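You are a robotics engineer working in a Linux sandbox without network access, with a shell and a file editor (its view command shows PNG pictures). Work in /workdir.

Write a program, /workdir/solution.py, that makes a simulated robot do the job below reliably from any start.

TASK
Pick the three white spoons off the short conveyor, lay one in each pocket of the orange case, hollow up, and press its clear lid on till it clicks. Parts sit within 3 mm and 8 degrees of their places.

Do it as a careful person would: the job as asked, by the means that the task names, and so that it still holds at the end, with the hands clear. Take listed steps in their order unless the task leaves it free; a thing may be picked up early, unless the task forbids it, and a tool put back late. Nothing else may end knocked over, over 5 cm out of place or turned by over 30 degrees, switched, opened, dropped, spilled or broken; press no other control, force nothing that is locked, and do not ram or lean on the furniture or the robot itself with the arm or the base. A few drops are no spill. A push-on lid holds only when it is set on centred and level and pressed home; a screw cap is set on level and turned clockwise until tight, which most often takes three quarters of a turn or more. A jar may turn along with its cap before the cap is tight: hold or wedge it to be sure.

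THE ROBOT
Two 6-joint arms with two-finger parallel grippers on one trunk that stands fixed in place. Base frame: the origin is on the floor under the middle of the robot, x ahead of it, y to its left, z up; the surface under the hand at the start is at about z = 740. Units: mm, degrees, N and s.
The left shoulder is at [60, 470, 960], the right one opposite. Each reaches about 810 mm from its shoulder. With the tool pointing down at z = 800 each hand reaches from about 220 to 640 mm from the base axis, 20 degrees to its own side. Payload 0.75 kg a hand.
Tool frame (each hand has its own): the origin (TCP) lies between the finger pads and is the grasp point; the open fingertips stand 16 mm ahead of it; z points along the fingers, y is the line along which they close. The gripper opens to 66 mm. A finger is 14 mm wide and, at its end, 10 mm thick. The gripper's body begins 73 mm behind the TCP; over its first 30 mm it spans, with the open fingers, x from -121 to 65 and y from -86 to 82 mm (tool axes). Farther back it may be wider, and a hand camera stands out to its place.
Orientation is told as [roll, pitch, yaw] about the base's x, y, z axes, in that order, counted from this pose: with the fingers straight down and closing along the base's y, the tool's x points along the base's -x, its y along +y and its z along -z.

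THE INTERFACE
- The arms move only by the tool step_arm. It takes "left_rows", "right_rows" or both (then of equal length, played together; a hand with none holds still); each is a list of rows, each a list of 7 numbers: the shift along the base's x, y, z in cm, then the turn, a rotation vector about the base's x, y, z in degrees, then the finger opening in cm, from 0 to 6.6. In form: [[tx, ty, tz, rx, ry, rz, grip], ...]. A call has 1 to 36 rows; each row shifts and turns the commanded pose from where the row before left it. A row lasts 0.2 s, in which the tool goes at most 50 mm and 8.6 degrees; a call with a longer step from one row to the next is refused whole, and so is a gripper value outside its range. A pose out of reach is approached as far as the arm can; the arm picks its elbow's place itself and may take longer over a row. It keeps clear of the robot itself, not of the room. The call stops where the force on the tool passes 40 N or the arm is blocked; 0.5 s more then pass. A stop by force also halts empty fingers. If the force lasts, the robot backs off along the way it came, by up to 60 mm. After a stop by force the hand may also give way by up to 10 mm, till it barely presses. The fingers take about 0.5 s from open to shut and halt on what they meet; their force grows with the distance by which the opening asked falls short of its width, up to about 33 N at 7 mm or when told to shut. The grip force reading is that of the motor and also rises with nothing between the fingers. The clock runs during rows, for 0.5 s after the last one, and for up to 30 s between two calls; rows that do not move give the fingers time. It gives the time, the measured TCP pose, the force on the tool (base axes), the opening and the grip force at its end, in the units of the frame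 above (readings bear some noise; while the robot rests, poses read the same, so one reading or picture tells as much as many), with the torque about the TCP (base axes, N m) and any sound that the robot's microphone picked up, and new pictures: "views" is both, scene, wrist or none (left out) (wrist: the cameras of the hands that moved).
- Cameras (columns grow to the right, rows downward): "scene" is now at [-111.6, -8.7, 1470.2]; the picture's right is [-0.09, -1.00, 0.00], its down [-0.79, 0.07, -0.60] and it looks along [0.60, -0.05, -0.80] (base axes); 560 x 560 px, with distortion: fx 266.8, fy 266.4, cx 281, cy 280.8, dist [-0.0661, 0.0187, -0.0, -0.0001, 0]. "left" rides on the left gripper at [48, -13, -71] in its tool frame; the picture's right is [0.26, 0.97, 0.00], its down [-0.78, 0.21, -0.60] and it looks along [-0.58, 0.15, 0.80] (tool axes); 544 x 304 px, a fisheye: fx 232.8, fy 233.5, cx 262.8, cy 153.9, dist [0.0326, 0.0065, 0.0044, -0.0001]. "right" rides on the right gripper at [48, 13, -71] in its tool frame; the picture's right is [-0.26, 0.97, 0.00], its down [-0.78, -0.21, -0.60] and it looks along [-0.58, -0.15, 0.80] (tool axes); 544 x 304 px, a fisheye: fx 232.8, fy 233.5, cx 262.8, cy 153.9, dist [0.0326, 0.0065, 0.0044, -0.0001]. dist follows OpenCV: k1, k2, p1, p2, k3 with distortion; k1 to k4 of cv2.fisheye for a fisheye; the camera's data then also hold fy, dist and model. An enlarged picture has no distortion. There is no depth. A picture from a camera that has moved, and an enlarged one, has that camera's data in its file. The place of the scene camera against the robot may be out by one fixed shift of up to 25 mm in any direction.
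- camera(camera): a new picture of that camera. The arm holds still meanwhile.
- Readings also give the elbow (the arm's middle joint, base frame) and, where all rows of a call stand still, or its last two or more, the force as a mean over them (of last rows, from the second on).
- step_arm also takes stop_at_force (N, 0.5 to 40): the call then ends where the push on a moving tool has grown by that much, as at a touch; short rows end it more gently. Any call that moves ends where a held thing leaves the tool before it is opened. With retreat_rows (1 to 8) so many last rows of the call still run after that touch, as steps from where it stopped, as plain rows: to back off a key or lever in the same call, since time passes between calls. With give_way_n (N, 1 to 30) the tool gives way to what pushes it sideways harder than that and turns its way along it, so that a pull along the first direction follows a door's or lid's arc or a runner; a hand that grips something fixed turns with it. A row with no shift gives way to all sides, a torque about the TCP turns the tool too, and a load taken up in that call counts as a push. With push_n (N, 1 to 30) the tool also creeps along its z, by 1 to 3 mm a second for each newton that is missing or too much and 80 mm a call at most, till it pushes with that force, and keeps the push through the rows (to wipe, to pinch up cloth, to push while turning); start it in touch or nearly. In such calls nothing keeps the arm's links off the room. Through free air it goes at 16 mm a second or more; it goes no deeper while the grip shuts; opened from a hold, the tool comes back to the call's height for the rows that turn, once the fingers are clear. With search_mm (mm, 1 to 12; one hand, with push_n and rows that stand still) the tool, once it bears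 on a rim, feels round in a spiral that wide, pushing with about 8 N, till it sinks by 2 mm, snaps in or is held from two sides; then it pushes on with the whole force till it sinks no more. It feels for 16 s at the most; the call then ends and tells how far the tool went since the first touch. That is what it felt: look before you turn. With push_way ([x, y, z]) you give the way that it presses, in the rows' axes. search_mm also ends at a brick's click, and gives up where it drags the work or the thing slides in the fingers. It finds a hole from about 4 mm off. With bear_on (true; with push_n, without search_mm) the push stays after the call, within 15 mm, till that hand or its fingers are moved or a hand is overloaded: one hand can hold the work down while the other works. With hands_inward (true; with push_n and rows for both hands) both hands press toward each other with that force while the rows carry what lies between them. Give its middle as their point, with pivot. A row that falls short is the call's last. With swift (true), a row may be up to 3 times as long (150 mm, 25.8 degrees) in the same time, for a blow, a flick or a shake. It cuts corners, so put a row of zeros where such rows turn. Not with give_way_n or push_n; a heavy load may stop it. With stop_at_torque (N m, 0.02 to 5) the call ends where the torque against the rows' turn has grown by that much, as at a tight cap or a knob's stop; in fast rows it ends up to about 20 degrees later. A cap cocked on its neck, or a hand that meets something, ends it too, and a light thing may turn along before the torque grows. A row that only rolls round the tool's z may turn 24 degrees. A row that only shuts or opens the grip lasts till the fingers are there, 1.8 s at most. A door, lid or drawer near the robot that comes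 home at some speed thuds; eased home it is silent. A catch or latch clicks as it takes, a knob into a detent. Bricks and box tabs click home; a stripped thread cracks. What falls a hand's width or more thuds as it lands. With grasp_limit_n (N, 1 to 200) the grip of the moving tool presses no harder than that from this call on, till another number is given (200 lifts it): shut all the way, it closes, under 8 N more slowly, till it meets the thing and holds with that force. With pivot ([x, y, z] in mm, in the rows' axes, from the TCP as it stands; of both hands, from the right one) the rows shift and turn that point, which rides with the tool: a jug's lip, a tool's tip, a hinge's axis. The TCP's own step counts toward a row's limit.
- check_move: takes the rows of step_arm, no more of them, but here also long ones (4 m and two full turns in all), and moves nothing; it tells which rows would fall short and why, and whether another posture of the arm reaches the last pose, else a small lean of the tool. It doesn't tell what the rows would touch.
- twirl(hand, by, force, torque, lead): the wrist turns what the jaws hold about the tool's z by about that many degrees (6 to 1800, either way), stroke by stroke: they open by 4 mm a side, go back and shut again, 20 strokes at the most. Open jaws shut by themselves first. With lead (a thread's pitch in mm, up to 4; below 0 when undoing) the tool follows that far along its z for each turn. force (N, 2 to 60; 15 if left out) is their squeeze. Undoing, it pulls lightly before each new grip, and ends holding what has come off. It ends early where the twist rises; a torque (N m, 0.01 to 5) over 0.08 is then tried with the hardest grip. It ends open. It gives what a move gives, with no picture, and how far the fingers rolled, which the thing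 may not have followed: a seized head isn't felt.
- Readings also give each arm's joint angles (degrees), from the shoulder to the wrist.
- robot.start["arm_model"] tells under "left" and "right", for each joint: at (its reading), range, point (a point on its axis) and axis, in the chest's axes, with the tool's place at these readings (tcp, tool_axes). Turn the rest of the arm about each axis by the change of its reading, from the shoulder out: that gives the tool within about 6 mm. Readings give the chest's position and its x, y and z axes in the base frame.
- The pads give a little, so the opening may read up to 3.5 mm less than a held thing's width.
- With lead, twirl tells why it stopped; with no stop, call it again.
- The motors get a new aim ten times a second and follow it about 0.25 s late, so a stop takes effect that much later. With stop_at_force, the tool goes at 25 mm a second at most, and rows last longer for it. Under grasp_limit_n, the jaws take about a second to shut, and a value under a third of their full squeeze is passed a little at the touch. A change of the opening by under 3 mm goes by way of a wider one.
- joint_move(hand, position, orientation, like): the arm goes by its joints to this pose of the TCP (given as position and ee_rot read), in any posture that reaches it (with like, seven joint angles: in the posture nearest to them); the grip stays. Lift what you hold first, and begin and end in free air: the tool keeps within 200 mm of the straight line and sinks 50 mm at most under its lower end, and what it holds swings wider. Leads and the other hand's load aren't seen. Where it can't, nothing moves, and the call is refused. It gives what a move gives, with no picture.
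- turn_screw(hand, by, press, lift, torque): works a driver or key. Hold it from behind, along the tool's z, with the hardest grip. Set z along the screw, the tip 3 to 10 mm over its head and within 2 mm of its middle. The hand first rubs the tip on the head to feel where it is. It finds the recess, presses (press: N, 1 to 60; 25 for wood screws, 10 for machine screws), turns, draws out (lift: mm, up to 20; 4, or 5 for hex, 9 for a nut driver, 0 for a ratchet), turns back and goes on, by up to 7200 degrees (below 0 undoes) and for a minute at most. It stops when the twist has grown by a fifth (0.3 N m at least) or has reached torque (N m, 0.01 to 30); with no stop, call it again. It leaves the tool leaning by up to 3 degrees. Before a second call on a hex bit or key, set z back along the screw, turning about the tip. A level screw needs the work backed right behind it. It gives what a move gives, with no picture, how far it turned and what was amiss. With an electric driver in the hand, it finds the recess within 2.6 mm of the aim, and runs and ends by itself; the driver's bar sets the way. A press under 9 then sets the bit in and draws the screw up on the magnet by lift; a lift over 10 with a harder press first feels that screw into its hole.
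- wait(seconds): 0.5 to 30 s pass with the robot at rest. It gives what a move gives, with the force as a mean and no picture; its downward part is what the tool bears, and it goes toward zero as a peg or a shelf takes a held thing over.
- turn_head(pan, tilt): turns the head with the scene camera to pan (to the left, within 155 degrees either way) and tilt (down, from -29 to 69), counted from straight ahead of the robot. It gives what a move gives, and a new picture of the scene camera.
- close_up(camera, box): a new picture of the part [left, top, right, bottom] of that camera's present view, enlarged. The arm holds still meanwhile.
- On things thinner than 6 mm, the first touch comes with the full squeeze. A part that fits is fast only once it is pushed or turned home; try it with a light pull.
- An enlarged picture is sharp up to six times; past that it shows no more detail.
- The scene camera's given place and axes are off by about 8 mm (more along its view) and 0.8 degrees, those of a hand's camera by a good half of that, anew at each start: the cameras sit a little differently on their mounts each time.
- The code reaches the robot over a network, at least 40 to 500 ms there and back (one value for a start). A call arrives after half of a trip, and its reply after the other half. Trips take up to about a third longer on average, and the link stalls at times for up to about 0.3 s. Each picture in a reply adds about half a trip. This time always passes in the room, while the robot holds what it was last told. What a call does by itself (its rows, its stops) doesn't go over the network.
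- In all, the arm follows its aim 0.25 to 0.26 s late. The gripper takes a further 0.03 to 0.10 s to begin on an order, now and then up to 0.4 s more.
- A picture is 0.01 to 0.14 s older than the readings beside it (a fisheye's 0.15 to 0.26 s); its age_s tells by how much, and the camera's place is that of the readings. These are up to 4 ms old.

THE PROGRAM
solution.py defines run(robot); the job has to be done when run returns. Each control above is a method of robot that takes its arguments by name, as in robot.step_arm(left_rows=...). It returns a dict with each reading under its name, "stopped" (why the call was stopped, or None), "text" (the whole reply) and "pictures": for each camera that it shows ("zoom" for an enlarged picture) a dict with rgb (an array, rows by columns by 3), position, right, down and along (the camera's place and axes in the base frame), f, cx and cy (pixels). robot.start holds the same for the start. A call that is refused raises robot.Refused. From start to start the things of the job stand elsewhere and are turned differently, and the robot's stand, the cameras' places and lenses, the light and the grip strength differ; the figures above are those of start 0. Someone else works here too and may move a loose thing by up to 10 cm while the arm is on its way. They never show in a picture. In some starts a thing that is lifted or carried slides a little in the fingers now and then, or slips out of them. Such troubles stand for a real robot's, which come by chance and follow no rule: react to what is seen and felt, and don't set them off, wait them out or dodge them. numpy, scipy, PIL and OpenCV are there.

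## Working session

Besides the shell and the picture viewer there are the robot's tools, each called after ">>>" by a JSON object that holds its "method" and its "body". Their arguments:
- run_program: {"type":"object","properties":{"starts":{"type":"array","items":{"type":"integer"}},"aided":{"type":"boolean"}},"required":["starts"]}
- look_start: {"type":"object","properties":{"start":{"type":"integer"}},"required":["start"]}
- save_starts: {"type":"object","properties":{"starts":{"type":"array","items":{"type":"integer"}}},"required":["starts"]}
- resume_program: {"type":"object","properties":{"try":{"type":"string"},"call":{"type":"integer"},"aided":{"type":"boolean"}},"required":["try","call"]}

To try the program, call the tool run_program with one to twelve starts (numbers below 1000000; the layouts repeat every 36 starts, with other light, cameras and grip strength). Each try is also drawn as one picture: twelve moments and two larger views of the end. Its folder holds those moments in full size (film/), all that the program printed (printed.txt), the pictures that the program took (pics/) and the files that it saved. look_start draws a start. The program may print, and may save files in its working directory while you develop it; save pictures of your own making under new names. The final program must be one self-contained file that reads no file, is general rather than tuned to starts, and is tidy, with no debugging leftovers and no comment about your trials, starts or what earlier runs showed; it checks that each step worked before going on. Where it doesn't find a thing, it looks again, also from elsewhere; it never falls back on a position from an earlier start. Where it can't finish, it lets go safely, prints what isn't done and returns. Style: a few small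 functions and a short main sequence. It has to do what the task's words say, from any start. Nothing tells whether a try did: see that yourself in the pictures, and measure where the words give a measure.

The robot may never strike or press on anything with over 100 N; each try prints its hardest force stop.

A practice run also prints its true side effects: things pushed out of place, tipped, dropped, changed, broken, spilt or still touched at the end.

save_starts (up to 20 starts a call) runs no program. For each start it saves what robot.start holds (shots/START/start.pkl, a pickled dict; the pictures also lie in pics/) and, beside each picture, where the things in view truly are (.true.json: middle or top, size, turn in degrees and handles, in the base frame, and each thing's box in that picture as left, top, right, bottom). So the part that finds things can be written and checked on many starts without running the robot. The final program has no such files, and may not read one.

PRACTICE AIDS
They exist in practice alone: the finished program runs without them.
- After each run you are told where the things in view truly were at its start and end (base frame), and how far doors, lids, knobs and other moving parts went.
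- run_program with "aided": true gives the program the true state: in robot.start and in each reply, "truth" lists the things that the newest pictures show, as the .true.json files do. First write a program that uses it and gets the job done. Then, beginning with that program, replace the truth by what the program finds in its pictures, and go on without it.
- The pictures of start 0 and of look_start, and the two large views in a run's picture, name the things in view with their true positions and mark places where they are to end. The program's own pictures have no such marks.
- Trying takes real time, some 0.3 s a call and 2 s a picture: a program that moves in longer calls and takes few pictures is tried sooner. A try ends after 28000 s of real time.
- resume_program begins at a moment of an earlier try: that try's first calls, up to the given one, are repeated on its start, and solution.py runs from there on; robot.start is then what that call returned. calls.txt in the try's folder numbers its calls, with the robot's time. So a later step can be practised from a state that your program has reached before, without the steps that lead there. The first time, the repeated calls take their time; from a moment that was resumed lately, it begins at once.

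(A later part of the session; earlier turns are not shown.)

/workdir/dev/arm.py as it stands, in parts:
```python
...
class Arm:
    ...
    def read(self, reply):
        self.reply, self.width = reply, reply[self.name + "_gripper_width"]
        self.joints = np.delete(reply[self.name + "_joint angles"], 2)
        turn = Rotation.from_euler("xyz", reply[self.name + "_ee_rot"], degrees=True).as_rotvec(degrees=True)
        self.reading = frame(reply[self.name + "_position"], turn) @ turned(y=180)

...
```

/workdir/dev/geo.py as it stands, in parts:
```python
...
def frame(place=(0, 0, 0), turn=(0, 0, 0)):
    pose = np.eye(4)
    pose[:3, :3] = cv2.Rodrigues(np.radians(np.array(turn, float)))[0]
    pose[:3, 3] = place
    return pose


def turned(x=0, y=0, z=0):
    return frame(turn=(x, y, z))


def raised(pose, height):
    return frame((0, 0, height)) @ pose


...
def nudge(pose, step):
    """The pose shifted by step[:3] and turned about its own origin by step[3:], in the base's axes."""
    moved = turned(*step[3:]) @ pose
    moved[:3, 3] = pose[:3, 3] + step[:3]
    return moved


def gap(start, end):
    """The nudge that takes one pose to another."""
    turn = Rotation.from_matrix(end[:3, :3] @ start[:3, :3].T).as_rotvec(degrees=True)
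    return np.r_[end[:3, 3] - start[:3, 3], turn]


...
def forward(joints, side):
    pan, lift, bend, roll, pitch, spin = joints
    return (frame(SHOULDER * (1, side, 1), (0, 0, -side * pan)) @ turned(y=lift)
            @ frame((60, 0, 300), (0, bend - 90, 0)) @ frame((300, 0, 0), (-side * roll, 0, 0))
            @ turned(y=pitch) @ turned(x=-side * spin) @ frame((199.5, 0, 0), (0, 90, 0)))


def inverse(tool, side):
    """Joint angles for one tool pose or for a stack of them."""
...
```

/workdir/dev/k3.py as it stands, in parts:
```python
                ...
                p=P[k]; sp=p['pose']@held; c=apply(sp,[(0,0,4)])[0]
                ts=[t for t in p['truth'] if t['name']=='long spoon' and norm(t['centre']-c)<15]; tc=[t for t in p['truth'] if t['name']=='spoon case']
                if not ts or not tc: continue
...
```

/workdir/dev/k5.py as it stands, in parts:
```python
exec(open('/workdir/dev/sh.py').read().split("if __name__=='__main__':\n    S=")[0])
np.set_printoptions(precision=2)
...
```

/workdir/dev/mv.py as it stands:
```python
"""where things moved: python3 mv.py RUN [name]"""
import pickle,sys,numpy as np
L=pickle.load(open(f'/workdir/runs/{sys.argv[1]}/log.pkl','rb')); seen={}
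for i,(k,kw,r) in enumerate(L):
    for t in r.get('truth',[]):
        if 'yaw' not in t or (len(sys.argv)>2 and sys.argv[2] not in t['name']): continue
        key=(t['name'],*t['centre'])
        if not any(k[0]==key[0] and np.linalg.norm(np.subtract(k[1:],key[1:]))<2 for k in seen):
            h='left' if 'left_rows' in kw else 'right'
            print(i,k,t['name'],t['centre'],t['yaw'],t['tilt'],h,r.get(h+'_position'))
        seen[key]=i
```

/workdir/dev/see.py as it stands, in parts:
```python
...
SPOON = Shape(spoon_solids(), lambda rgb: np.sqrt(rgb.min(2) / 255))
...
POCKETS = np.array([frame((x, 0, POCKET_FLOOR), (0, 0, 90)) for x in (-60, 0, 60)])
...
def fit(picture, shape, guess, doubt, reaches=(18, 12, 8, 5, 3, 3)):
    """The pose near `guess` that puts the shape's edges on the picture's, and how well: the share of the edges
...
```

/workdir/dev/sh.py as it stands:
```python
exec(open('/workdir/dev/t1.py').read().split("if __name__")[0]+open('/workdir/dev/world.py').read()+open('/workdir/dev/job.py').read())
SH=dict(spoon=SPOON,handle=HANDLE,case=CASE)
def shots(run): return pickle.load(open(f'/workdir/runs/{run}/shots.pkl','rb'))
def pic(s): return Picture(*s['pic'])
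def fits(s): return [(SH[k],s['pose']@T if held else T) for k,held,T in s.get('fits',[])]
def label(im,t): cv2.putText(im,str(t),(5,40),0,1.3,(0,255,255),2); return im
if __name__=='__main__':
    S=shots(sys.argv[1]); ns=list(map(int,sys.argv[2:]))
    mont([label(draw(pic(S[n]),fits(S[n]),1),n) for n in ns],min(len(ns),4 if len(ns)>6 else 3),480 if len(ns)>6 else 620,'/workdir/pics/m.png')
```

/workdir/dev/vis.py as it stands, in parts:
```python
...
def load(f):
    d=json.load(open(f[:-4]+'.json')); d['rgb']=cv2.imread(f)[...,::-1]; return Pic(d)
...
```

```bash
cd /workdir/dev; export OMP_NUM_THREADS=1; cat > k6.py <<'E'
import sys,pickle
exec(open('/workdir/dev/geo.py').read())
np.set_printoptions(suppress=True,precision=1,linewidth=220)
def rd(r,h):
    T=frame(r[h+'_position'])@turned(y=180); T[:3,:3]=Rotation.from_euler('xyz',r[h+'_ee_rot'],degrees=True).as_matrix()@T[:3,:3]; return T
for run,h,a,b in [('021_start37','right',368,388),('022_start38','left',214,223),('022_start39','left',184,193),('023_start36','right',206,216),('023_start47','right',244,254)]:
    L=pickle.load(open(f'/workdir/runs/{run}/log.pkl','rb')); side=1 if h=='left' else -1
    C=rd(L[0][2],h); print(run)
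    for i,(k,kw,r) in enumerate(L[:b]):
        if k=='step_arm' and h+'_rows' in kw:
            for row in kw[h+'_rows']: C=nudge(C,np.array(row[:6])*[10,10,10,1,1,1])
            if i>=a: print('  ',i,kw.get('push_n',''),'rows',np.sum(kw[h+'_rows'],0)[:3]*10,'meas-cmd',gap(C,rd(r,h)),r[h+'_ft_force'],r[h+'_position'])
E
python3 k6.py
```

```text
021_start37
   368  rows [-5.3  9.9 -0.8] meas-cmd [-27.2 -21.3  20.4   6.    3.7  -0.7] [-2.4, -8.4, 6.2] [331.7, 37.0, 796.2]
   369  rows [-7.8  5.6 -0.8] meas-cmd [-21.3 -23.3  21.    6.    3.3  -1.3] [-2.0, -9.5, 8.1] [329.7, 40.5, 796.0]
   370  rows [-9.3  5.5 -8.2] meas-cmd [-16.  -21.8  29.7   7.    2.7  -1.5] [-1.4, -11.0, 13.9] [325.8, 47.5, 796.5]
   371 22 rows [0. 0. 0.] meas-cmd [-19.1 -13.1  25.3   8.4   2.2  -1. ] [-4.1, -12.5, 22.3] [322.7, 56.2, 792.1]
   372 30 rows [0. 0. 0.] meas-cmd [-17.5  -5.5  23.1  10.2   1.5  -0.8] [-5.6, -17.3, 31.1] [324.3, 63.8, 789.9]
   373  rows [ 1.8  3.  37.9] meas-cmd [-23.  -12.2 -14.7   8.    2.6  -0.6] [6.8, 8.9, 5.5] [320.5, 60.1, 790.0]
   374  rows [  8.6 -24.   61.6] meas-cmd [-40.6 -18.3 -38.5   4.7   4.3  -0.2] [1.8, 7.2, -2.7] [311.5, 30.0, 827.9]
   376  rows [ -1.7  42.2 -38.1] meas-cmd [-33.7 -21.4 -27.6   5.5   3.8  -0.1] [-3.9, -10.0, 0.6] [316.7, 69.2, 800.7]
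   377  rows [-1.5  5.9 14.2] meas-cmd [-34.8 -24.4 -40.4   4.1   4.2  -0.3] [-0.4, -2.3, -2.5] [314.1, 72.1, 802.1]
   378  rows [  1.3  -6.2 -22. ] meas-cmd [-36.1 -16.  -22.1   6.    3.4  -0.1] [0.1, 1.7, 2.3] [314.1, 74.2, 798.3]
   379  rows [-0.5 -1.8 -3.7] meas-cmd [-36.7 -15.6 -21.    6.1   3.5   0.2] [-2.3, -4.0, 3.3] [313.0, 72.8, 795.7]
   380  rows [ 7.2 -6.6 11.2] meas-cmd [-43.7 -13.5 -34.9   5.4   3.9   0.6] [4.3, 14.7, -2.1] [313.2, 68.3, 793.1]
   381  rows [ 6.1 -6.9  0.9] meas-cmd [-41.2 -15.8 -35.8   5.2   4.2   0.6] [3.8, 10.0, -3.3] [321.8, 59.1, 793.1]
   382  rows [ 0.6 -1.1 -7.4] meas-cmd [-40.9 -15.3 -33.1   4.9   3.6   0.2] [4.3, 12.8, 0.2] [322.7, 58.5, 788.4]
   383 22 rows [0. 0. 0.] meas-cmd [-35.8  -5.2 -35.6   8.4   2.5   0.2] [-6.0, -9.7, 22.2] [327.8, 68.6, 785.9]
   384  rows [0. 0. 0.] meas-cmd [-34.5  -6.6 -40.7   8.2   2.6   0.2] [-1.6, -1.9, 17.8] [329.1, 67.2, 780.8]
   385  rows [ 0.7  0.8 36.5] meas-cmd [-39.8 -16.5 -76.8   5.4   4.    0.4] [4.1, 8.8, -2.5] [324.4, 58.1, 781.2]
   386  rows [ 0.2 -0.8 86.2] meas-cmd [-41.4 -18.  -84.9   4.1   4.6   0.4] [-0.4, 1.3, -5.0] [323.1, 55.8, 859.3]
   387  rows [  -5.7 -562.8  134.1] meas-cmd [-33.5 -10.6 -60.1   4.7  -4.9  -0.4] [5.3, 0.4, 1.8] [325.3, -499.6, 1018.2]
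022_start38
   214  rows [-7.1  3.9  8.5] meas-cmd [ -3.6   5.7 -10.1   1.9   0.9   0.4] [6.8, -5.2, -4.9] [396.2, 149.5, 796.6]
   215  rows [-2.1  1.1  0.7] meas-cmd [ -3.6   6.1 -10.1   2.    0.5   0.1] [6.5, -4.7, -5.1] [394.1, 151.0, 797.2]
   216  rows [-4.1  2.3 -8.4] meas-cmd [-2.4  6.1 -7.9  1.9  0.9  0.7] [7.3, -2.6, -3.9] [391.1, 153.3, 791.1]
   217 22 rows [0. 0. 0.] meas-cmd [ 2.3  0.7 -9.7  0.2 -0.8  0.8] [-4.9, 7.4, 24.2] [395.8, 147.9, 789.3]
   218 2 rows [0. 0. 0.] meas-cmd [-0.1  1.9 -9.7  0.9 -0.1  1. ] [2.6, -1.0, 7.6] [393.4, 149.1, 789.3]
   219  rows [0. 0. 0.] meas-cmd [ 1.3  2.6 -9.5  0.9 -0.5  0.7] [1.2, -1.2, 5.8] [394.8, 149.8, 789.5]
   220  rows [ 0.1 -1.2 36.4] meas-cmd [ -7.3   7.9 -25.5   2.6   1.2   0.3] [0.8, -0.6, -4.1] [386.4, 154.0, 809.9]
   221  rows [-2.1 -0.2 64.8] meas-cmd [ -6.5   6.5 -26.2   2.5   1.3   0.4] [2.0, -0.9, -3.6] [385.0, 152.4, 874.0]
   222  rows [-62.  346.1 123.7] meas-cmd [ -0.2  -0.7 -13.2  -1.3  -0.1   0.1] [5.0, -0.7, 1.9] [329.3, 491.3, 1010.7]
022_start39
   184  rows [-7.9  8.  -0.5] meas-cmd [-3.8  2.3 -6.9  2.2  0.9  0.1] [6.4, -5.5, -3.5] [384.4, 169.0, 789.5]
   185  rows [-1.6  1.1 -0.6] meas-cmd [-3.4  2.3 -7.2  2.2  0.8  0.2] [6.5, -5.8, -3.8] [383.2, 170.1, 788.6]
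   186  rows [-7.6 -0.3 -7.1] meas-cmd [-0.3  4.  -4.7  2.1  0.7  0.9] [6.0, -4.1, -3.2] [378.7, 171.5, 784.0]
   187 22 rows [0. 0. 0.] meas-cmd [ 3.3 -0.6 -6.4  0.5 -0.6  1.1] [-5.3, 5.2, 21.5] [382.3, 166.9, 782.3]
   188 2 rows [0. 0. 0.] meas-cmd [ 1.1  1.  -6.1  1.   0.   1.1] [1.3, 0.2, 6.2] [380.1, 168.5, 782.6]
   189  rows [0. 0. 0.] meas-cmd [ 1.   1.7 -7.1  1.3 -0.1  0.8] [1.5, -0.6, 4.8] [380.0, 169.2, 781.6]
   190  rows [ 2.  -0.2 36.1] meas-cmd [ -5.1   5.9 -20.2   2.3   1.   -0. ] [-0.3, 0.8, -4.0] [375.9, 173.2, 804.6]
   191  rows [ 1.3  1.6 62.9] meas-cmd [ -5.2   5.3 -21.3   2.5   1.4   0.3] [0.4, -0.5, -4.4] [377.2, 174.1, 866.5]
   192  rows [-49.3 338.1 129.2] meas-cmd [  2.2  -1.7 -10.8  -0.8  -0.    0.2] [5.8, 1.2, 1.7] [335.3, 505.2, 1006.2]
023_start36
   206  rows [ 0.1 -0.1 -1.9] meas-cmd [-4.8 -1.3 -5.3 -0.1  1.5  0.5] [-1.1, -0.3, 2.4] [402.5, 55.5, 792.2]
   207  rows [-11.8   8.8   9.9] meas-cmd [ -0.5  -5.9 -16.   -0.9   2.2   0.2] [1.3, 2.2, -2.2] [395.1, 59.7, 791.4]
   208  rows [-3.7  1.  -1.1] meas-cmd [  2.4  -7.  -17.1  -0.8   2.3  -0.1] [9.5, 9.9, -1.4] [394.3, 59.6, 789.2]
   209  rows [-7.8  2.9 -5.9] meas-cmd [  4.7  -8.  -16.   -0.8   2.3  -0. ] [10.1, 9.2, -1.8] [388.8, 61.5, 784.4]
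   210 22 rows [0. 0. 0.] meas-cmd [  8.1   2.5 -18.    2.2   1.3  -0.6] [-5.2, -11.7, 21.3] [392.2, 72.0, 782.4]
   211 2 rows [0. 0. 0.] meas-cmd [  6.9   0.8 -17.9   1.6   1.5  -0.8] [4.9, 5.1, 4.8] [391.0, 70.3, 782.5]
   212  rows [0. 0. 0.] meas-cmd [  6.9  -0.8 -19.1   0.9   1.2  -0.7] [4.2, 5.0, 4.4] [391.0, 68.7, 781.3]
   213  rows [ 0.7  0.6 36.6] meas-cmd [ -2.3  -7.4 -43.6  -1.3   2.5   0.4] [6.7, 7.8, -4.1] [382.5, 62.7, 793.4]
   214  rows [ 0.2 -0.7 74.1] meas-cmd [ -1.4  -5.3 -48.3  -1.9   2.9   0.7] [0.5, 0.8, -4.4] [383.7, 64.1, 862.8]
   215  rows [ -56.7 -572.   131.5] meas-cmd [  1.6   3.3 -21.1   1.1  -0.    0.7] [5.7, 0.5, 2.1] [330.0, -499.3, 1021.5]
023_start47
   244  rows [-1.2 -0.1 -1.3] meas-cmd [  0.   -7.3 -15.   -2.6  -0.5  -0.6] [6.1, 12.1, 0.5] [327.5, 93.0, 792.2]
   245  rows [-11.5   3.7 -12.8] meas-cmd [ 4.  -7.1 -3.9 -1.8 -1.  -0.7] [3.1, 0.7, 3.0] [320.0, 97.0, 790.6]
   246  rows [-3.9  2.8  0.7] meas-cmd [ 5.3 -8.6 -4.8 -2.2 -0.8 -1. ] [-5.3, -11.3, 2.4] [317.4, 98.3, 790.4]
   247  rows [-5.   6.6  6.3] meas-cmd [  6.5 -10.5 -14.2  -2.6  -0.4  -1.2] [8.2, 11.2, -0.4] [313.6, 103.0, 787.3]
   248 22 rows [0. 0. 0.] meas-cmd [  7.1   2.3 -21.6   0.8  -1.4  -1.6] [-2.2, -7.9, 20.8] [314.2, 115.8, 779.9]
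   249 2 rows [0. 0. 0.] meas-cmd [  5.2   0.2 -21.6   0.1  -0.9  -1.5] [1.7, 2.0, 4.6] [312.3, 113.7, 779.9]
   250  rows [0. 0. 0.] meas-cmd [  4.8  -1.9 -22.7  -0.3  -0.9  -1.4] [1.5, 2.7, 4.2] [311.9, 111.6, 778.8]
   251  rows [ 1.   0.8 36.6] meas-cmd [ -3.  -10.5 -48.5  -3.4   0.1  -0.1] [0.0, 0.5, -3.9] [305.1, 103.8, 789.6]
   252  rows [ 1.1 -0.5 75. ] meas-cmd [ -1.8  -7.6 -50.   -3.4   0.   -0.4] [1.2, 1.4, -3.0] [307.4, 106.2, 863.1]
   253  rows [  24.2 -614.9  130.6] meas-cmd [  2.9   2.9 -22.7   1.1   0.2   0.1] [5.8, 0.7, 1.7] [336.3, -498.2, 1021.1]
```

```bash
cd /workdir/dev; export OMP_NUM_THREADS=1; cat > k7.py <<'E'
import sys,pickle
exec(open('/workdir/dev/geo.py').read())
np.set_printoptions(suppress=True,precision=2,linewidth=220)
def rd(r,h):
    T=frame(r[h+'_position'])@turned(y=180); T[:3,:3]=Rotation.from_euler('xyz',r[h+'_ee_rot'],degrees=True).as_matrix()@T[:3,:3]; return T
def jac(q,side):
    T=forward(q,side); return np.array([gap(T,forward(q+e*.01,side))*100*[.18/np.pi,.18/np.pi,.18/np.pi,1,1,1] for e in np.eye(6)]).T
for run,h,a,b,creep in [('021_start37','right',376,388,{371:0,372:-0,383:-46})]:
    L=pickle.load(open(f'/workdir/runs/{run}/log.pkl','rb')); side=1 if h=='left' else -1
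    C=rd(L[0][2],h); print(run)
    for i,(k,kw,r) in enumerate(L[:b]):
        if k=='step_arm' and h+'_rows' in kw:
            for row in kw[h+'_rows']: C=nudge(C,np.array(row[:6])*[10,10,10,1,1,1])
            if i==374: C=nudge(C,np.array([-36,-14,-25,0,0,0.])); C=nudge(C,np.array([0,0,0,6.,3.5,0]))
            if i>374: C=raised(C,creep.get(i,0))
            q=inverse(rd(r,h),side); tau=jac(q,side).T@np.r_[r[h+'_ft_force'],r[h+'_wrist_torque']]
            if i>=a: print('  ',i,'lag',q-inverse(C,side),'tau',tau,'levers',jac(q,side)[2])
E
python3 k7.py
```

```text
021_start37
   376 lag [-0.55 -0.85  2.12  0.18 -0.64 -0.13] tau [-0.4   1.3   2.77 -0.07  2.05 -0.05] levers [ 0.   -0.6  -0.32 -0.01 -0.03  0.  ]
   377 lag [-0.49  0.59  1.64 -0.06 -0.13  0.25] tau [-0.33  1.87  1.44 -0.02  0.54 -0.03] levers [ 0.   -0.6  -0.32 -0.01 -0.03  0.  ]
   378 lag [-0.06 -0.74  0.9  -0.05 -0.12  0.41] tau [ 0.3  -1.54 -1.08  0.08 -0.29  0.07] levers [ 0.   -0.6  -0.32 -0.01 -0.03  0.  ]
   379 lag [-0.03 -0.81  0.8   0.08  0.04  0.1 ] tau [ 0.15 -1.13  0.35  0.08  0.91  0.08] levers [ 0.   -0.6  -0.32 -0.01 -0.03  0.  ]
   380 lag [ 0.67  0.74  0.43  0.07 -0.4   0.52] tau [ 1.38 -1.39 -3.87  0.32 -3.04  0.03] levers [ 0.   -0.59 -0.32 -0.01 -0.03  0.  ]
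   381 lag [ 0.26  0.81  0.43  0.36 -0.16 -0.09] tau [ 0.57  0.09 -2.18  0.14 -2.1   0.04] levers [ 0.   -0.59 -0.31 -0.01 -0.03  0.  ]
   382 lag [ 0.5   0.82 -0.13 -0.47  0.47  0.77] tau [ 1.12 -2.01 -3.69  0.22 -2.24 -0.04] levers [ 0.   -0.59 -0.31  0.   -0.03  0.  ]
   383 lag [ 0.29 -3.53  0.15  0.25  0.9   0.42] tau [  0.53 -11.2   -3.57   0.27   1.4    0.1 ] levers [ 0.   -0.6  -0.32  0.   -0.04  0.  ]
   384 lag [ 0.12 -3.06  0.22  0.26  0.56  0.23] tau [  0.31 -10.09  -4.82   0.29  -0.13   0.07] levers [ 0.   -0.6  -0.32  0.   -0.04  0.  ]
   385 lag [ 0.14  0.33  0.41  0.29  0.22 -0.14] tau [ 0.21 -0.37 -2.31  0.06 -1.94 -0.05] levers [ 0.   -0.59 -0.31  0.   -0.03  0.  ]
   386 lag [ 0.21  1.22  0.12  0.23  1.02 -0.01] tau [ 0.62  2.76  1.28  0.18 -0.13 -0.07] levers [ 0.   -0.59 -0.32  0.   -0.03  0.  ]
   387 lag [ 0.8   0.15 -2.25 -0.02  2.29  0.58] tau [ 0.29 -0.25 -1.9   0.12 -1.12 -0.03] levers [ 0.   -0.27 -0.29 -0.01  0.    0.  ]
```

```bash
cd /workdir/dev; export OMP_NUM_THREADS=1; cat t1.py | head -30; cat > k8.py <<'E'
"""post-release checks"""
exec(open('/workdir/dev/sh.py').read().split("if __name__=='__main__':\n    S=")[0])
np.set_printoptions(precision=1)
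for run_ in sys.argv[1:]:
    S=shots(run_)
    for n,s in S.items():
        f=s.get('fits',[])
        if len(f)==2 and f[0][:2]==('case',False) and f[1][0]=='spoon':
            p=pic(s); case=f[0][2]; goal=min((case@k for k in POCKETS),key=lambda g:norm(gap(g,f[1][2])[:2]))
            c=goal[:3,3]; t=min([t for t in s['truth'] if t['name']=='long spoon'],key=lambda t:norm(t['centre']-c)); tc=[t for t in s['truth'] if t['name']=='spoon case'][0]
            a=np.radians(tc['yaw']); d=np.array([[np.cos(a),np.sin(a)],[-np.sin(a),np.cos(a)]])@np.subtract(t['centre'],tc['centre'])[:2]
            o=[]
            for doubt in((4,4,1,1.5,1.5,8),(4,4,2,8,8,8),(4,4,.3,.3,.3,8)):
                T,sc=fit(p,SPOON,goal,doubt); o.append(f"{gap(np.eye(4),inv(goal)@T)} {sc:.2f}")
            print(run_[-2:],n,f"true al {d[1]:+.1f} si {-(d[0]-60*round(d[0]/60)):+.1f} t{t['tilt']}",*o)
E
python3 k8.py 023_start{36,44,45,47,52,66}
```

```text
import sys; sys.path.insert(0,'/workdir/dev')
exec(open('/workdir/dev/geo.py').read()+open('/workdir/dev/see.py').read()+open('/workdir/dev/arm.py').read())
import pickle,time
from mont import mont
np.set_printoptions(suppress=True,precision=2,linewidth=200)
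def draw(p,items,k=1.5):
    im=np.clip(p.rgb[...,::-1]*(.5+.5*p.clear[...,None])+[40,0,0]*(1-p.clear[...,None]),0,255).astype(np.uint8); im=cv2.resize(im,None,fx=k,fy=k,interpolation=cv2.INTER_CUBIC)
    for sh,T in items:
        if T is None: continue
        for V in [p.outline(s,T) for s in sh.solids]+list(sh.faces): cv2.polylines(im,[np.round(np.clip((p.pixels(apply(T,V))+.5)*k-.5,-2e4,2e4)*16).astype(np.int32)],True,(0,255,0),1,cv2.LINE_AA,4)
    return im
def mk(d,g=1): 
    rgb=np.float32(d['rgb']*g); return Picture(rgb,np.ones_like(rgb[...,0]),camera_pose(d),d['f'],np.array([d['cx'],d['cy']]))
def rd(last,h): return frame(last[h+'_position'],Rotation.from_euler('xyz',last[h+'_ee_rot'],degrees=True).as_rotvec(degrees=True))@turned(y=180)
if __name__=='__main__':
  out=[]
  for s in(1,19,15):
    for tag,r,last,cmd in pickle.load(open(f'/workdir/runs/007_start{s}/log.pkl','rb')):
        if tag.startswith('fing') and 'zoom' in r['pictures']:
            d=r['pictures']['zoom']; h=min(('left','right'),key=lambda h:norm(np.subtract(d['position'],last[h+'_position']))); w=last[h+'_gripper_width']
            g=white_balance(d['rgb']); p=mk(d,g); p=p._replace(pose=inv(rd(last,h))@p.pose); t=time.time()
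            fs=[fit(p,fingers(w),frame(p.pose[:3,2]*k),(6,6,6,.6,.6,.6),(24,16,10,6,3,3)) for k in(-12,0,12)]
            T,sc=max(fs,key=lambda f:f[1]); print(s,h,w,g,[round(f[1],2) for f in fs],gap(p.pose,inv(T)@p.pose),round(time.time()-t,2))
            if w>60: out.append(draw(p.without(fingers(w,72),T,5),[(fingers(w),T)]))
  mont(out[:6],3,450,'/workdir/pics/m.png')
36 71 true al +2.6 si +0.3 t0 [ 2.5  1.   0.1  0.1  0.2 -0.2] 0.92 [ 2.5  1.   0.4  0.8  1.1 -0.2] 0.92 [ 2.5  1.   0.   0.   0.  -0.3] 0.92
36 99 true al +1.4 si -0.4 t0 [1.1 0.6 0.3 0.1 0.2 0.6] 0.87 [1.1 0.7 0.7 1.4 1.9 0.7] 0.89 [1.2 0.6 0.  0.  0.  0.6] 0.91
36 127 true al -2.4 si +0.7 t8 [-1.2  0.7  0.  -0.2  0.2  1.2] 0.78 [-1.5  0.7  1.1 -2.2  5.5  0.5] 0.87 [-1.1  0.7  0.  -0.   0.   1.2] 0.71
36 156 true al +2.2 si +0.4 t0 [2.4 0.4 0.3 0.2 0.1 1.1] 0.77 [2.4 0.5 0.5 1.5 2.1 1.2] 0.77 [2.5 0.4 0.  0.  0.  1.1] 0.78
36 183 true al +1.7 si -1.5 t0 [ 2.1 -0.9  0.2  0.2  0.1 -0.4] 0.78 [ 2.1 -0.8  0.5  2.3  1.4 -0.5] 0.77 [ 2.2 -1.   0.   0.   0.  -0.3] 0.78
44 71 true al -2.1 si +1.0 t8 [-1.9  1.2 -0.1  0.1  0.4 -1.2] 0.69 [-2.   1.3  1.1  2.   6.1 -0.4] 0.87 [-2.   1.2  0.   0.   0.  -1.2] 0.66
44 100 true al +2.2 si +1.0 t0 [ 1.5  1.5  0.4 -0.3 -0.1  0.1] 0.78 [ 1.6  1.2  0.3 -2.7  0.4  0.1] 0.77 [ 1.5  1.5  0.1 -0.  -0.   0.2] 0.77
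44 190 true al -3.0 si +0.2 t8 [-0.7  0.1 -0.1 -0.  -0.1 -0.1] 0.54 [-1.8  0.1  3.2  0.2  7.1 -0. ] 0.79 [-0.7  0.1 -0.   0.  -0.   0. ] 0.58
45 122 true al -1.3 si -2.8 t0 [-1.  -2.2  0.2 -0.1 -0.  -1.9] 0.76 [-0.9 -2.3  0.4 -0.6 -0.5 -1.9] 0.80 [-1.  -2.2  0.1 -0.   0.  -1.9] 0.76
45 144 true al +0.1 si +1.5 t0 [ 0.6  1.1  0.2 -0.1  0.2 -0. ] 0.92 [ 0.6  1.   0.5 -0.5  0.9  0.1] 0.92 [ 0.6  1.1  0.  -0.   0.  -0. ] 0.92
47 63 true al -1.2 si -1.9 t0 [-0.5 -2.7  0.5 -0.2  0.1 -2.5] 0.75 [-0.5 -2.8  0.7 -1.3 -0.2 -2.5] 0.74 [-0.5 -2.8  0.1 -0.   0.  -2.4] 0.79
47 89 true al +0.8 si -2.1 t0 [ 0.2 -2.3  0.5 -0.2  0.1 -1.7] 0.71 [ 0.3 -2.4  0.7 -1.1 -0.3 -1.7] 0.75 [ 0.2 -2.3  0.1 -0.   0.  -1.7] 0.79
47 118 true al +0.5 si -2.4 t0 [ 0.3 -1.9  0.4  0.2 -0.1 -0.6] 0.92 [ 0.3 -1.7  0.6  2.1  0.1 -0.7] 0.92 [ 0.3 -1.9  0.   0.  -0.  -0.7] 0.92
47 161 true al +0.1 si -1.7 t0 [ 0.2 -2.1  0.2 -0.1  0.  -0.7] 0.74 [ 0.1 -2.3  0.2 -1.3  0.5 -0.8] 0.75 [ 0.2 -2.1  0.  -0.   0.  -0.7] 0.72
52 65 true al -0.0 si -1.0 t0 [ 0.4 -0.4  0.4  0.3 -0.   0.2] 0.92 [ 0.4 -0.3  0.7  1.3  0.5  0.2] 0.92 [ 0.5 -0.4  0.1  0.  -0.   0.3] 0.92
52 94 true al +1.0 si +0.0 t0 [ 0.2 -0.2  0.5 -0.1  0.1  0.1] 0.87 [ 0.1 -0.2  0.7 -0.4  0.5  0.1] 0.89 [ 0.4 -0.2  0.1 -0.  -0.   0.1] 0.87
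66 61 true al +0.0 si -2.4 t0 [ 0.4 -2.5  0.6 -0.2 -0.1 -1.3] 0.85 [ 0.4 -2.5  0.8 -0.4  0.2 -1.3] 0.81 [ 0.5 -2.5  0.1 -0.  -0.  -1.3] 0.92
66 87 true al -1.7 si +2.3 t8 [-1.9  2.1 -0.   0.1  0.4 -1.2] 0.71 [-1.9  2.1  1.5  1.   5.8 -0.6] 0.89 [-1.9  2.1 -0.   0.   0.  -1.3] 0.75
```

```bash
cd /workdir/dev; export OMP_NUM_THREADS=1; cat t9.py; cat t7.py; ls ../shots | head -50 | tr '\n' ' '; ls ../shots/30 ../shots/30/pics 2>/dev/null; python3 - <<'E'
import pickle,cv2,numpy as np
L=pickle.load(open('/workdir/runs/023_start66/log.pkl','rb'))
ims=[]
for i in (120,121,123,125):
    k,kw,r=L[i]
    if 'zoom' in r.get('pictures',{}):
        ims.append(cv2.resize(r['pictures']['zoom']['rgb'][...,::-1],(900,900),interpolation=cv2.INTER_CUBIC)); print(i,kw,[(t['name'],t['centre'],t.get('yaw'),t.get('tilt')) for t in r['truth']])
cv2.imwrite('/workdir/pics/m.png',np.hstack([ims[-3],ims[-1]]))
E
```

```text
exec(open('/workdir/dev/t4.py').read().split("if __name__=='__main__':\n  for n")[0])
src=open('/workdir/dev/job.py').read().replace("    arm, source, goal, grasp = np.unravel","    globals()['COST']=total.min()\n    arm, source, goal, grasp = np.unravel"); exec(src)
def scene2(n):
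    p=scene(n); cx=p.belt[0,3]; ys=[T[1,3] for T in p.scorched]; sc=[T for T in p.scorched if abs(yaw_of(T)-38)<3][0]; cy=round((sc[1,3]-95)/50)*50
    if len(p.scorched)<2: p.scorched.append(frame((cx,cy-200,810),(0,0,-160)))
    p.belt=frame((cx-9,cy,TABLE)); p.conveyor=Shape([box(67,325,0,78,25)],None); p.spoons=list(p.white); p.filled=set()
    return p
def bare(p):
    g=np.array([(x,y,810) for x in np.arange(-54,55,1.)+p.belt[0,3] for y in np.arange(-270,271,1.)+p.belt[1,3]])
    for T in p.spoons+p.scorched:
        q=apply(inv(T),g); g=g[((q[:,0]/38)**2+(q[:,1]/20)**2>1)|(abs(q[:,2])>5)]
    p.bare_belt=g
def desc(part,G):
    k=[i for i,g in enumerate(part.grasps) if g is G or np.allclose(g,G)][0]; z=G[:3,2]; x=G[:3,0]
    return f"lean{np.degrees(np.arcsin(x[2])):.0f}"+(f" roll{np.degrees(np.arcsin(G[2,1])):.0f}" if abs(G[2,1])>.01 else '')
f=lambda T:(int(T[0,3]),int(T[1,3]),int(T[2,3]),int(yaw_of(T)))
if __name__=='__main__':
 for n in map(int,sys.argv[1:]) if len(sys.argv)>1 else range(36):
    p=scene2(n); o=[]; t0=time.time(); C0=p.case
    if p.overhang(p.case)>-10:
        while p.overhang(p.case)>-14:
            sx=np.sign(p.case[0,0]); sy=-np.sign(p.case[0,1]); p.case=p.case@frame((0,.81*sy,0),(0,0,sx*sy*57.3/156))
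        o.append(f'drag {gap(C0,p.case)[[0,1,5]].round()}')
    for k in range(12):
        bare(p); free=[k for k in range(3) if k not in p.filled]
        try:
          if free:
            a,S,G,g=plan(p,A_SPOON,p.spoons,p.case@POCKETS[free]); p.spoons=[T for T in p.spoons if T is not S]
            if np.ndim(g): p.spoons.append(g); o.append(f'{a.name[0]} {desc(A_SPOON,G)} {COST:.1f} {f(S)}->{f(g)}')
            else: p.filled.add(free[g]); o.append(f'{a.name[0]} {desc(A_SPOON,G)} {COST:.1f}')
          else:
            a,S,G,g=plan(p,THE_LID,[p.lid],p.case@SEATS if 'SEATS' in globals() else p.case@np.array([frame((0,0,15),(0,0,y)) for y in(0,180)]))
            o.append(f'LID {a.name[0]} {desc(THE_LID,G)} {COST:.1f}'+(f'{f(S)}->{f(g)}' if np.ndim(g) else ''))
            if np.ndim(g): p.lid=g
            else: break
        except Setback as e: o.append('FAIL '+str(e)+str([f(T) for T in p.spoons])); break
    print(n,' | '.join(o),[len(viewpoints(a,p.case[:3,3],p.relief(),5)) for a in p.arms],round(time.time()-t0))
exec(open('/workdir/dev/t3.py').read().split("if __name__=='__main__':\n    print(layout")[0])
out=[]
def truths(L):
    tr={}
    for _,_,r in L:
        for t in r.get('truth',[]):
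            if 'yaw' in t: tr[t['name'],tuple(np.round(np.array(t['centre'])/9))]=t
    return list(tr.values())
def world(f):
    L=pickle.load(open(f+'/log.pkl','rb')); robot=Replay(L); tr=truths(L)
    place=Workplace(robot); seen=place.find_case(place.overview(),ROUGH)
    C=[t for t in tr if t['name']=='spoon case'][0]; C=frame((*C['centre'][:2],740),(0,0,C['yaw']))
    place.head_fix=C@inv(seen); robot.i-=2
    t0=time.time(); place.survey(); t0=time.time()-t0; robot.i-=2; top=place.overview()
    return place,top,tr,t0
if __name__=='__main__':
  for f in sorted(glob.glob(f'/workdir/runs/{sys.argv[1]}_start*')):
    place,top,tr,t0=world(f)
    o=[]; things=[(CASE,place.case),(HANDLE,place.lid)]+[(SPOON,T) for T in place.spoons]
    for sh,T in things:
        if T is None: o.append(None); continue
        t=min(tr,key=lambda t:norm(t['centre'][:2]-T[:2,3])); o.append(t['name'][5:9]+str((T[:2,3]-t['centre'][:2]).round().astype(int).tolist()+[round((yaw_of(T)-t['yaw']+180)%360-180)]))
    print(f[-3:],*o,place.belt[:2,3].round(),round(place.overhang(place.case)),round(place.overhang(place.lid)),round(t0,1))
    im=draw(top,things,1)[150:1050,40:520]; cv2.putText(im,f[-3:],(5,25),0,1,(0,255,255),2); out.append(im)
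  cv2.imwrite('/workdir/pics/m.png',cv2.resize(np.vstack([np.hstack(out[i:i+6]) for i in range(0,12,6)]),None,fx=.66,fy=.66,interpolation=cv2.INTER_AREA))
0 1 10 11 12 13 14 15 16 17 18 19 2 20 21 22 23 24 25 26 27 28 29 3 30 31 32 33 34 35 4 5 6 7 8 9 ../shots/30:
pics
start.pkl

../shots/30/pics:
000_left.json
000_left.png
000_left.true.json
000_right.json
000_right.png
000_right.true.json
000_scene.json
000_scene.png
000_scene.true.json
120 {'camera': 'scene', 'box': [252, 189, 479, 416]} [('spoon case', [388.0, 61.0, 750.0], 98.0, 0), ('long spoon', [600.0, 211.0, 814.0], 122.0, 10), ('long spoon', [512.0, -1.0, 815.0], 113.0, 14), ('long spoon', [537.0, -8.0, 816.0], 113.0, 30), ('case lid', [391.0, -218.0, 757.0], 74.0, 0), ('long scorched spoon', [550.0, -200.0, 814.0], -160.0, 0), ('door lever', [722.0, 661.0, 1021.0], None, None)]
121 {'camera': 'scene', 'box': [82, 189, 309, 416]} [('spoon case', [388.0, 61.0, 750.0], 98.0, 0), ('long spoon', [600.0, 211.0, 814.0], 122.0, 10), ('long spoon', [512.0, -1.0, 815.0], 113.0, 14), ('long spoon', [537.0, -8.0, 816.0], 113.0, 30), ('case lid', [391.0, -218.0, 757.0], 74.0, 0), ('long scorched spoon', [550.0, -200.0, 814.0], -160.0, 0), ('door lever', [722.0, 661.0, 1021.0], None, None)]
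123 {'camera': 'left', 'box': [113, 2, 413, 302]} [('spoon case', [388.0, 61.0, 750.0], 98.0, 0), ('long spoon', [600.0, 211.0, 814.0], 122.0, 10), ('long spoon', [512.0, -1.0, 815.0], 113.0, 14), ('long spoon', [537.0, -8.0, 816.0], 113.0, 30), ('case lid', [391.0, -218.0, 757.0], 74.0, 0), ('long scorched spoon', [555.0, 95.0, 814.0], 38.0, 0), ('long scorched spoon', [550.0, -200.0, 814.0], -160.0, 0)]
125 {'camera': 'left', 'box': [113, 2, 413, 302]} [('spoon case', [388.0, 61.0, 750.0], 98.0, 0), ('long spoon', [600.0, 211.0, 814.0], 122.0, 10), ('long spoon', [512.0, -1.0, 815.0], 113.0, 14), ('long spoon', [537.0, -8.0, 816.0], 113.0, 30), ('case lid', [391.0, -218.0, 757.0], 74.0, 0), ('long scorched spoon', [555.0, 95.0, 814.0], 38.0, 0), ('long scorched spoon', [550.0, -200.0, 814.0], -160.0, 0)]
```

View /workdir/pics/m.png

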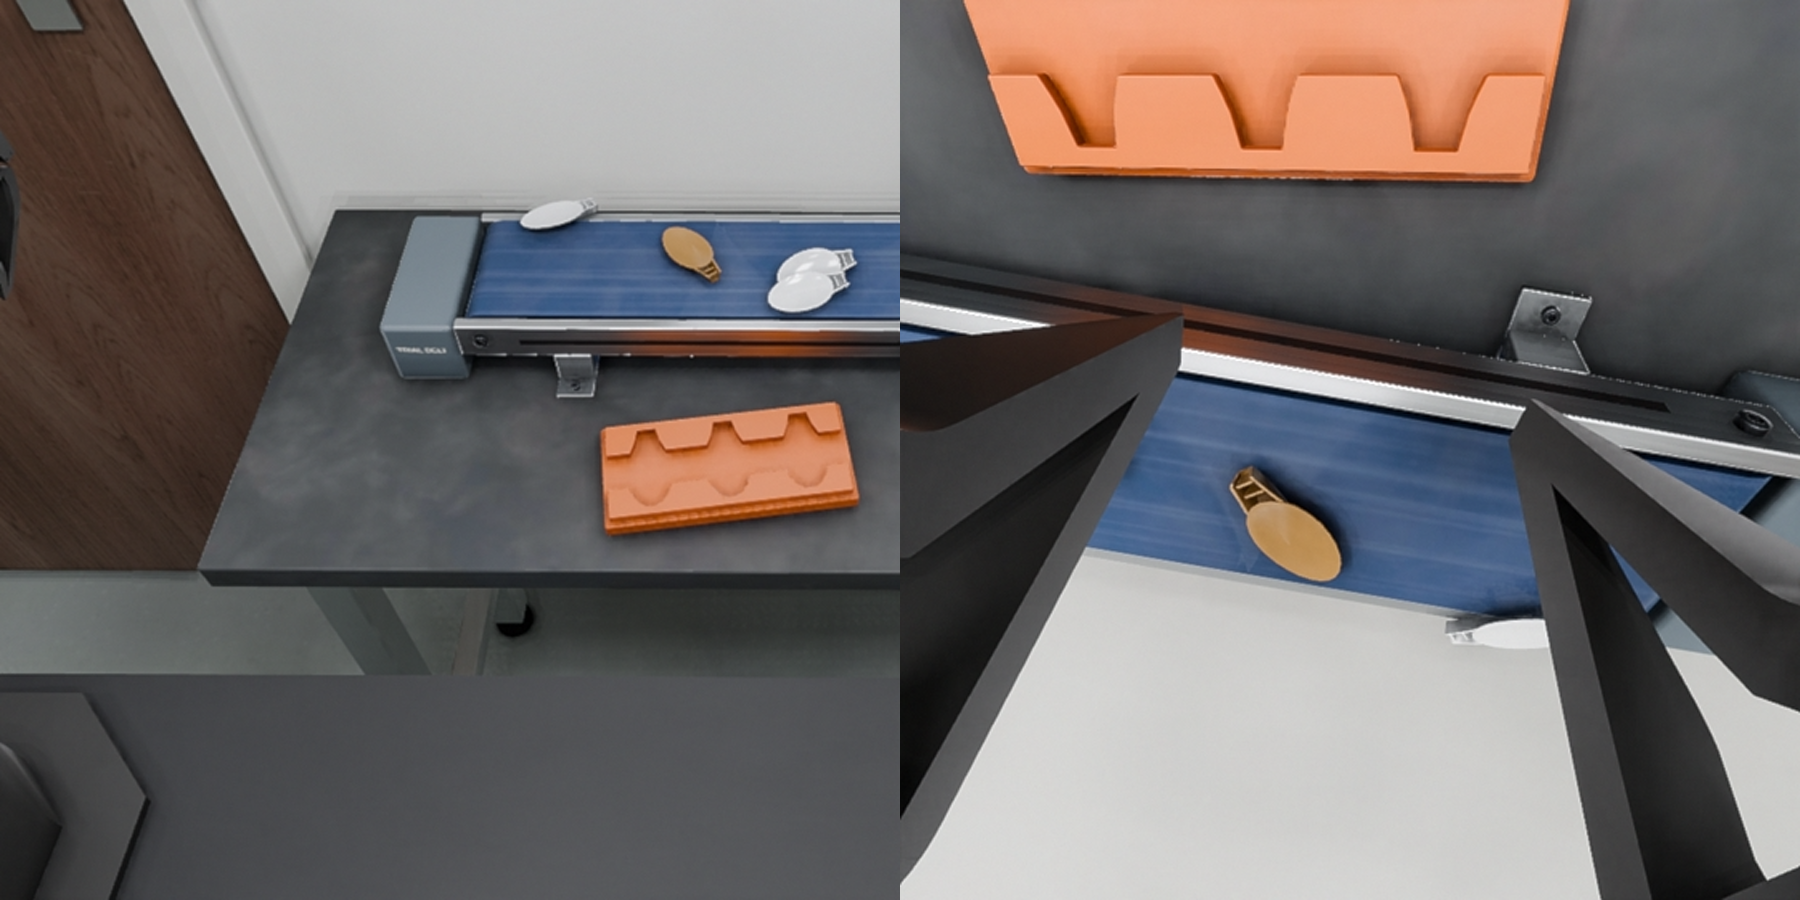

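```bash
cd /workdir/dev; grep -v settle ../runs/023_start66/printed.txt | cut -c1-190 | head -48; python3 mv.py 023_start66 "long spoon" | head -30
```

```text
calibrated 35 [array([ 0.9,  0. , -0. , -2.9,  0. , -1.6]), array([-0.3, -0.1,  0.1,  0.4,  0.1,  1.8])] [array([0.8, 0.5, 0.4, 0.2, 0. , 0.1]), array([-3.4,  1.9,  5.1, -0.4, -0. ,  0. ])]
survey 37 92.8 case (388.7 63.6 740.1 y98.3 r-0.1 p0.0) lid (390.4 -212.3 739.9 y76.8 r-0.0 p-0.0) [(521, 4, 810), (514, -100, 810)] set()
plan 37 spoon right from (513.8 -99.6 810.0 y134.1 r-0.0 p-0.0) lean 10 roll 0 to 0
    39 long spoon (517.7 -102.2 809.2 y134.3 r-0.3 p-0.0) d [ 3.9 -2.7 -0.8  0.3] 0.77 true [518.0, -104.0, 814.0] y134.0 t0
    41 long spoon (518.2 -102.4 809.3 y134.2 r-0.5 p-0.2) d [ 0.5 -0.2  0.2 -0.1] 0.84 true [518.0, -104.0, 814.0] y134.0 t0
    gripped 46 32.6 8.3
    49 held long spoon [ 2.6  0.1  0.4 -0.1 -0.2  1.4] 0.73 true [383.0, 0.0, 854.0] y-173.0 t1
    49 spoon case (387.9 64.4 739.7 y98.4 r-0.1 p0.0) d [-0.8  0.8 -0.4  0.1] 0.86 true [389.0, 62.0, 750.0] y98.0 t0
    51 held long spoon [ 0.2 -0.  -0.2  0.4  0.5  0.3] 0.77 true [396.0, 5.0, 790.0] y-171.0 t2
    51 spoon case (387.8 64.6 739.0 y98.4 r-0.1 p0.0) d [-0.   0.1 -0.6 -0. ] 0.90 true [389.0, 62.0, 750.0] y98.0 t0
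    61 spoon case (387.1 63.7 739.2 y98.1 r-0.1 p0.0) d [-0.7 -0.8  0.1 -0.3] 0.75 true [388.0, 61.0, 750.0] y98.0 t0
    61 long spoon (394.8 6.7 754.0 y-173.2 r-0.0 p-0.3) d [-0.7  2.3  0.9 -1.3] 0.81 true [396.0, 4.0, 758.0] y-173.0 t0
Starting the step again: the spoon has not gone down into its pocket
survey 66 149.2 case (387.8 62.9 740.1 y98.1 r-0.1 p0.0) lid (390.4 -212.2 739.9 y76.7 r-0.0 p-0.0) [(521, 4, 810), (395, 7, 754)] set()
plan 66 spoon left from (395.2 6.9 754.0 y-173.0 r0.0 p0.0) lean 10 roll 0 to 1
    69 long spoon (396.2 5.6 753.5 y-173.2 r0.0 p-0.0) d [ 1.  -1.3 -0.5 -0.3] 0.80 true [396.0, 4.0, 758.0] y-173.0 t0
    71 long spoon (396.6 5.9 753.4 y-173.1 r0.2 p-0.1) d [ 0.3  0.3 -0.1  0.1] 0.92 true [396.0, 4.0, 758.0] y-173.0 t0
    gripped 76 32.9 9.0
    79 held long spoon [-1.3 -0.2 -0.9  0.2 -1.1 -2.3] 0.76 true [369.0, 54.0, 866.0] y-170.0 t0
    79 spoon case (388.5 62.5 739.5 y98.2 r-0.1 p0.0) d [ 0.7 -0.3 -0.5  0.1] 0.93 true [388.0, 62.0, 750.0] y98.0 t0
    81 held long spoon [ 0.   0.  -0.  -0.1  0.3 -0.3] 0.92 true [387.0, 62.0, 785.0] y-171.0 t1
    81 spoon case (389.3 63.3 738.8 y98.3 r-0.1 p0.0) d [ 0.8  0.8 -0.7  0.1] 0.96 true [388.0, 62.0, 750.0] y98.0 t0
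    87 spoon case (389.0 62.7 739.5 y98.2 r-0.1 p0.0) d [-0.3 -0.6  0.7 -0.1] 0.82 true [388.0, 62.0, 750.0] y98.0 t0
    87 long spoon (391.2 60.9 753.6 y-173.0 r0.1 p-0.5) d [ 2.2 -1.8  0.1 -1.2] 0.72 true [390.0, 60.0, 760.0] y-172.0 t8
Starting the step again: the spoon has not gone down into its pocket
survey 92 198.7 case (387.9 63.1 740.0 y98.3 r-0.1 p0.0) lid (390.4 -212.2 739.9 y76.8 r-0.0 p-0.0) [(521, 4, 810)] set()
plan 92 spoon left from (520.9 3.6 810.0 y121.1 r-0.0 p0.0) lean -20 roll 0 to 1
    94 long spoon (526.5 4.2 810.2 y120.5 r-0.1 p0.5) d [ 5.6  0.6  0.3 -0.6] 0.80 true [525.0, 1.0, 814.0] y121.0 t0
    96 long spoon (526.9 4.1 810.3 y120.5 r-0.2 p0.7) d [ 0.4 -0.1  0.  -0.1] 0.80 true [525.0, 1.0, 814.0] y121.0 t0
    gripped 99 32.9 7.4
    102 held long spoon [-0.8  0.  -1.6 -0.6  0.5 -0.4] 0.73 true [356.0, 55.0, 873.0] y-171.0 t3
    102 spoon case (387.6 65.6 739.3 y98.3 r-0.1 p0.0) d [-0.3  2.5 -0.7 -0.1] 0.81 true [388.0, 62.0, 750.0] y98.0 t0
    104 held long spoon [-0.1  0.1 -0.   0.3 -0.1  0.1] 0.82 true [384.0, 63.0, 785.0] y-172.0 t2
    104 spoon case (389.0 65.8 738.4 y98.3 r-0.1 p0.0) d [ 1.4  0.3 -0.9  0.1] 0.67 true [388.0, 62.0, 750.0] y98.0 t0
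  # 110 234.0 stopped in row 2 (left hand): the held thing left the tool; the commanded pose is now the  
Starting the step again: stopped in row 2 (left hand): the held thing left the tool; the commanded pose is now the measured one
survey 121 255.7 case (388.1 62.7 740.1 y98.3 r-0.2 p0.1) lid (390.4 -212.3 739.9 y76.9 r-0.0 p-0.0) [] set()
Starting the step again: the case, the lid or a white spoon is not to be seen
survey 133 302.3 case (388.2 62.7 740.1 y98.3 r-0.2 p0.1) lid (390.3 -212.4 739.9 y76.7 r-0.0 p-0.0) [] set()
Starting the step again: the case, the lid or a white spoon is not to be seen
Not done: 0 of 3 spoons are in their pockets, and the lid is not pressed on.
0 start long spoon [600.0, 211.0, 814.0] 122.0 10 right [378.6, -175.3, 967.1]
0 start long spoon [525.0, 1.0, 814.0] 121.0 0 right [378.6, -175.3, 967.1]
0 start long spoon [518.0, -104.0, 814.0] 134.0 0 right [378.6, -175.3, 967.1]
46 step_arm long spoon [520.0, -103.0, 814.0] 133.0 1 right [512.7, -95.6, 828.6]
47 step_arm long spoon [522.0, -102.0, 859.0] 133.0 1 right [515.1, -94.2, 873.3]
48 step_arm long spoon [383.0, 0.0, 854.0] -173.0 1 right [373.9, 0.2, 869.3]
50 step_arm long spoon [396.0, 5.0, 790.0] -171.0 2 right [385.7, 5.4, 804.2]
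52 step_arm long spoon [395.0, 0.0, 765.0] -171.0 1 right [385.2, 0.3, 779.4]
53 step_arm long spoon [398.0, 4.0, 768.0] -171.0 0 right [388.3, 4.7, 783.2]
54 step_arm long spoon [399.0, 7.0, 770.0] -171.0 0 right [389.4, 7.7, 784.3]
55 step_arm long spoon [395.0, 4.0, 768.0] -171.0 1 right [385.6, 4.4, 783.3]
56 step_arm long spoon [396.0, 6.0, 769.0] -171.0 0 right [386.4, 6.4, 783.6]
57 step_arm long spoon [397.0, 7.0, 762.0] -171.0 5 right [386.5, 7.6, 776.5]
58 step_arm long spoon [396.0, 5.0, 760.0] -171.0 5 right [385.9, 5.9, 774.5]
59 step_arm long spoon [396.0, 5.0, 758.0] -173.0 0 right [386.1, 6.1, 773.3]
76 step_arm long spoon [396.0, 2.0, 758.0] -170.0 0 left [391.6, 5.7, 771.0]
77 step_arm long spoon [398.0, 2.0, 854.0] -170.0 1 left [392.9, 3.9, 866.9]
78 step_arm long spoon [369.0, 54.0, 866.0] -170.0 0 left [363.3, 56.6, 878.0]
80 step_arm long spoon [387.0, 62.0, 785.0] -171.0 1 left [381.1, 66.1, 797.5]
82 step_arm long spoon [387.0, 64.0, 767.0] -171.0 1 left [381.4, 68.2, 779.7]
83 step_arm long spoon [389.0, 60.0, 768.0] -172.0 1 left [384.3, 63.8, 780.5]
84 step_arm long spoon [389.0, 59.0, 763.0] -172.0 4 left [384.1, 63.6, 774.6]
85 step_arm long spoon [390.0, 60.0, 760.0] -172.0 8 left [383.8, 63.4, 774.3]
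100 step_arm long spoon [526.0, 2.0, 849.0] 121.0 0 left [523.6, 11.3, 865.1]
101 step_arm long spoon [356.0, 55.0, 873.0] -171.0 3 left [347.3, 58.8, 882.9]
103 step_arm long spoon [384.0, 63.0, 785.0] -172.0 2 left [376.7, 68.7, 796.0]
105 step_arm long spoon [393.0, 59.0, 760.0] -172.0 9 left [378.7, 70.2, 778.1]
110 step_arm long spoon [384.0, 55.0, 773.0] -174.0 86 left [380.4, 67.1, 770.3]
110 step_arm long spoon [394.0, 63.0, 764.0] -178.0 46 left [380.4, 67.1, 770.3]
111 step_arm long spoon [384.0, 61.0, 870.0] -178.0 92 left [379.6, 67.4, 863.8]
```

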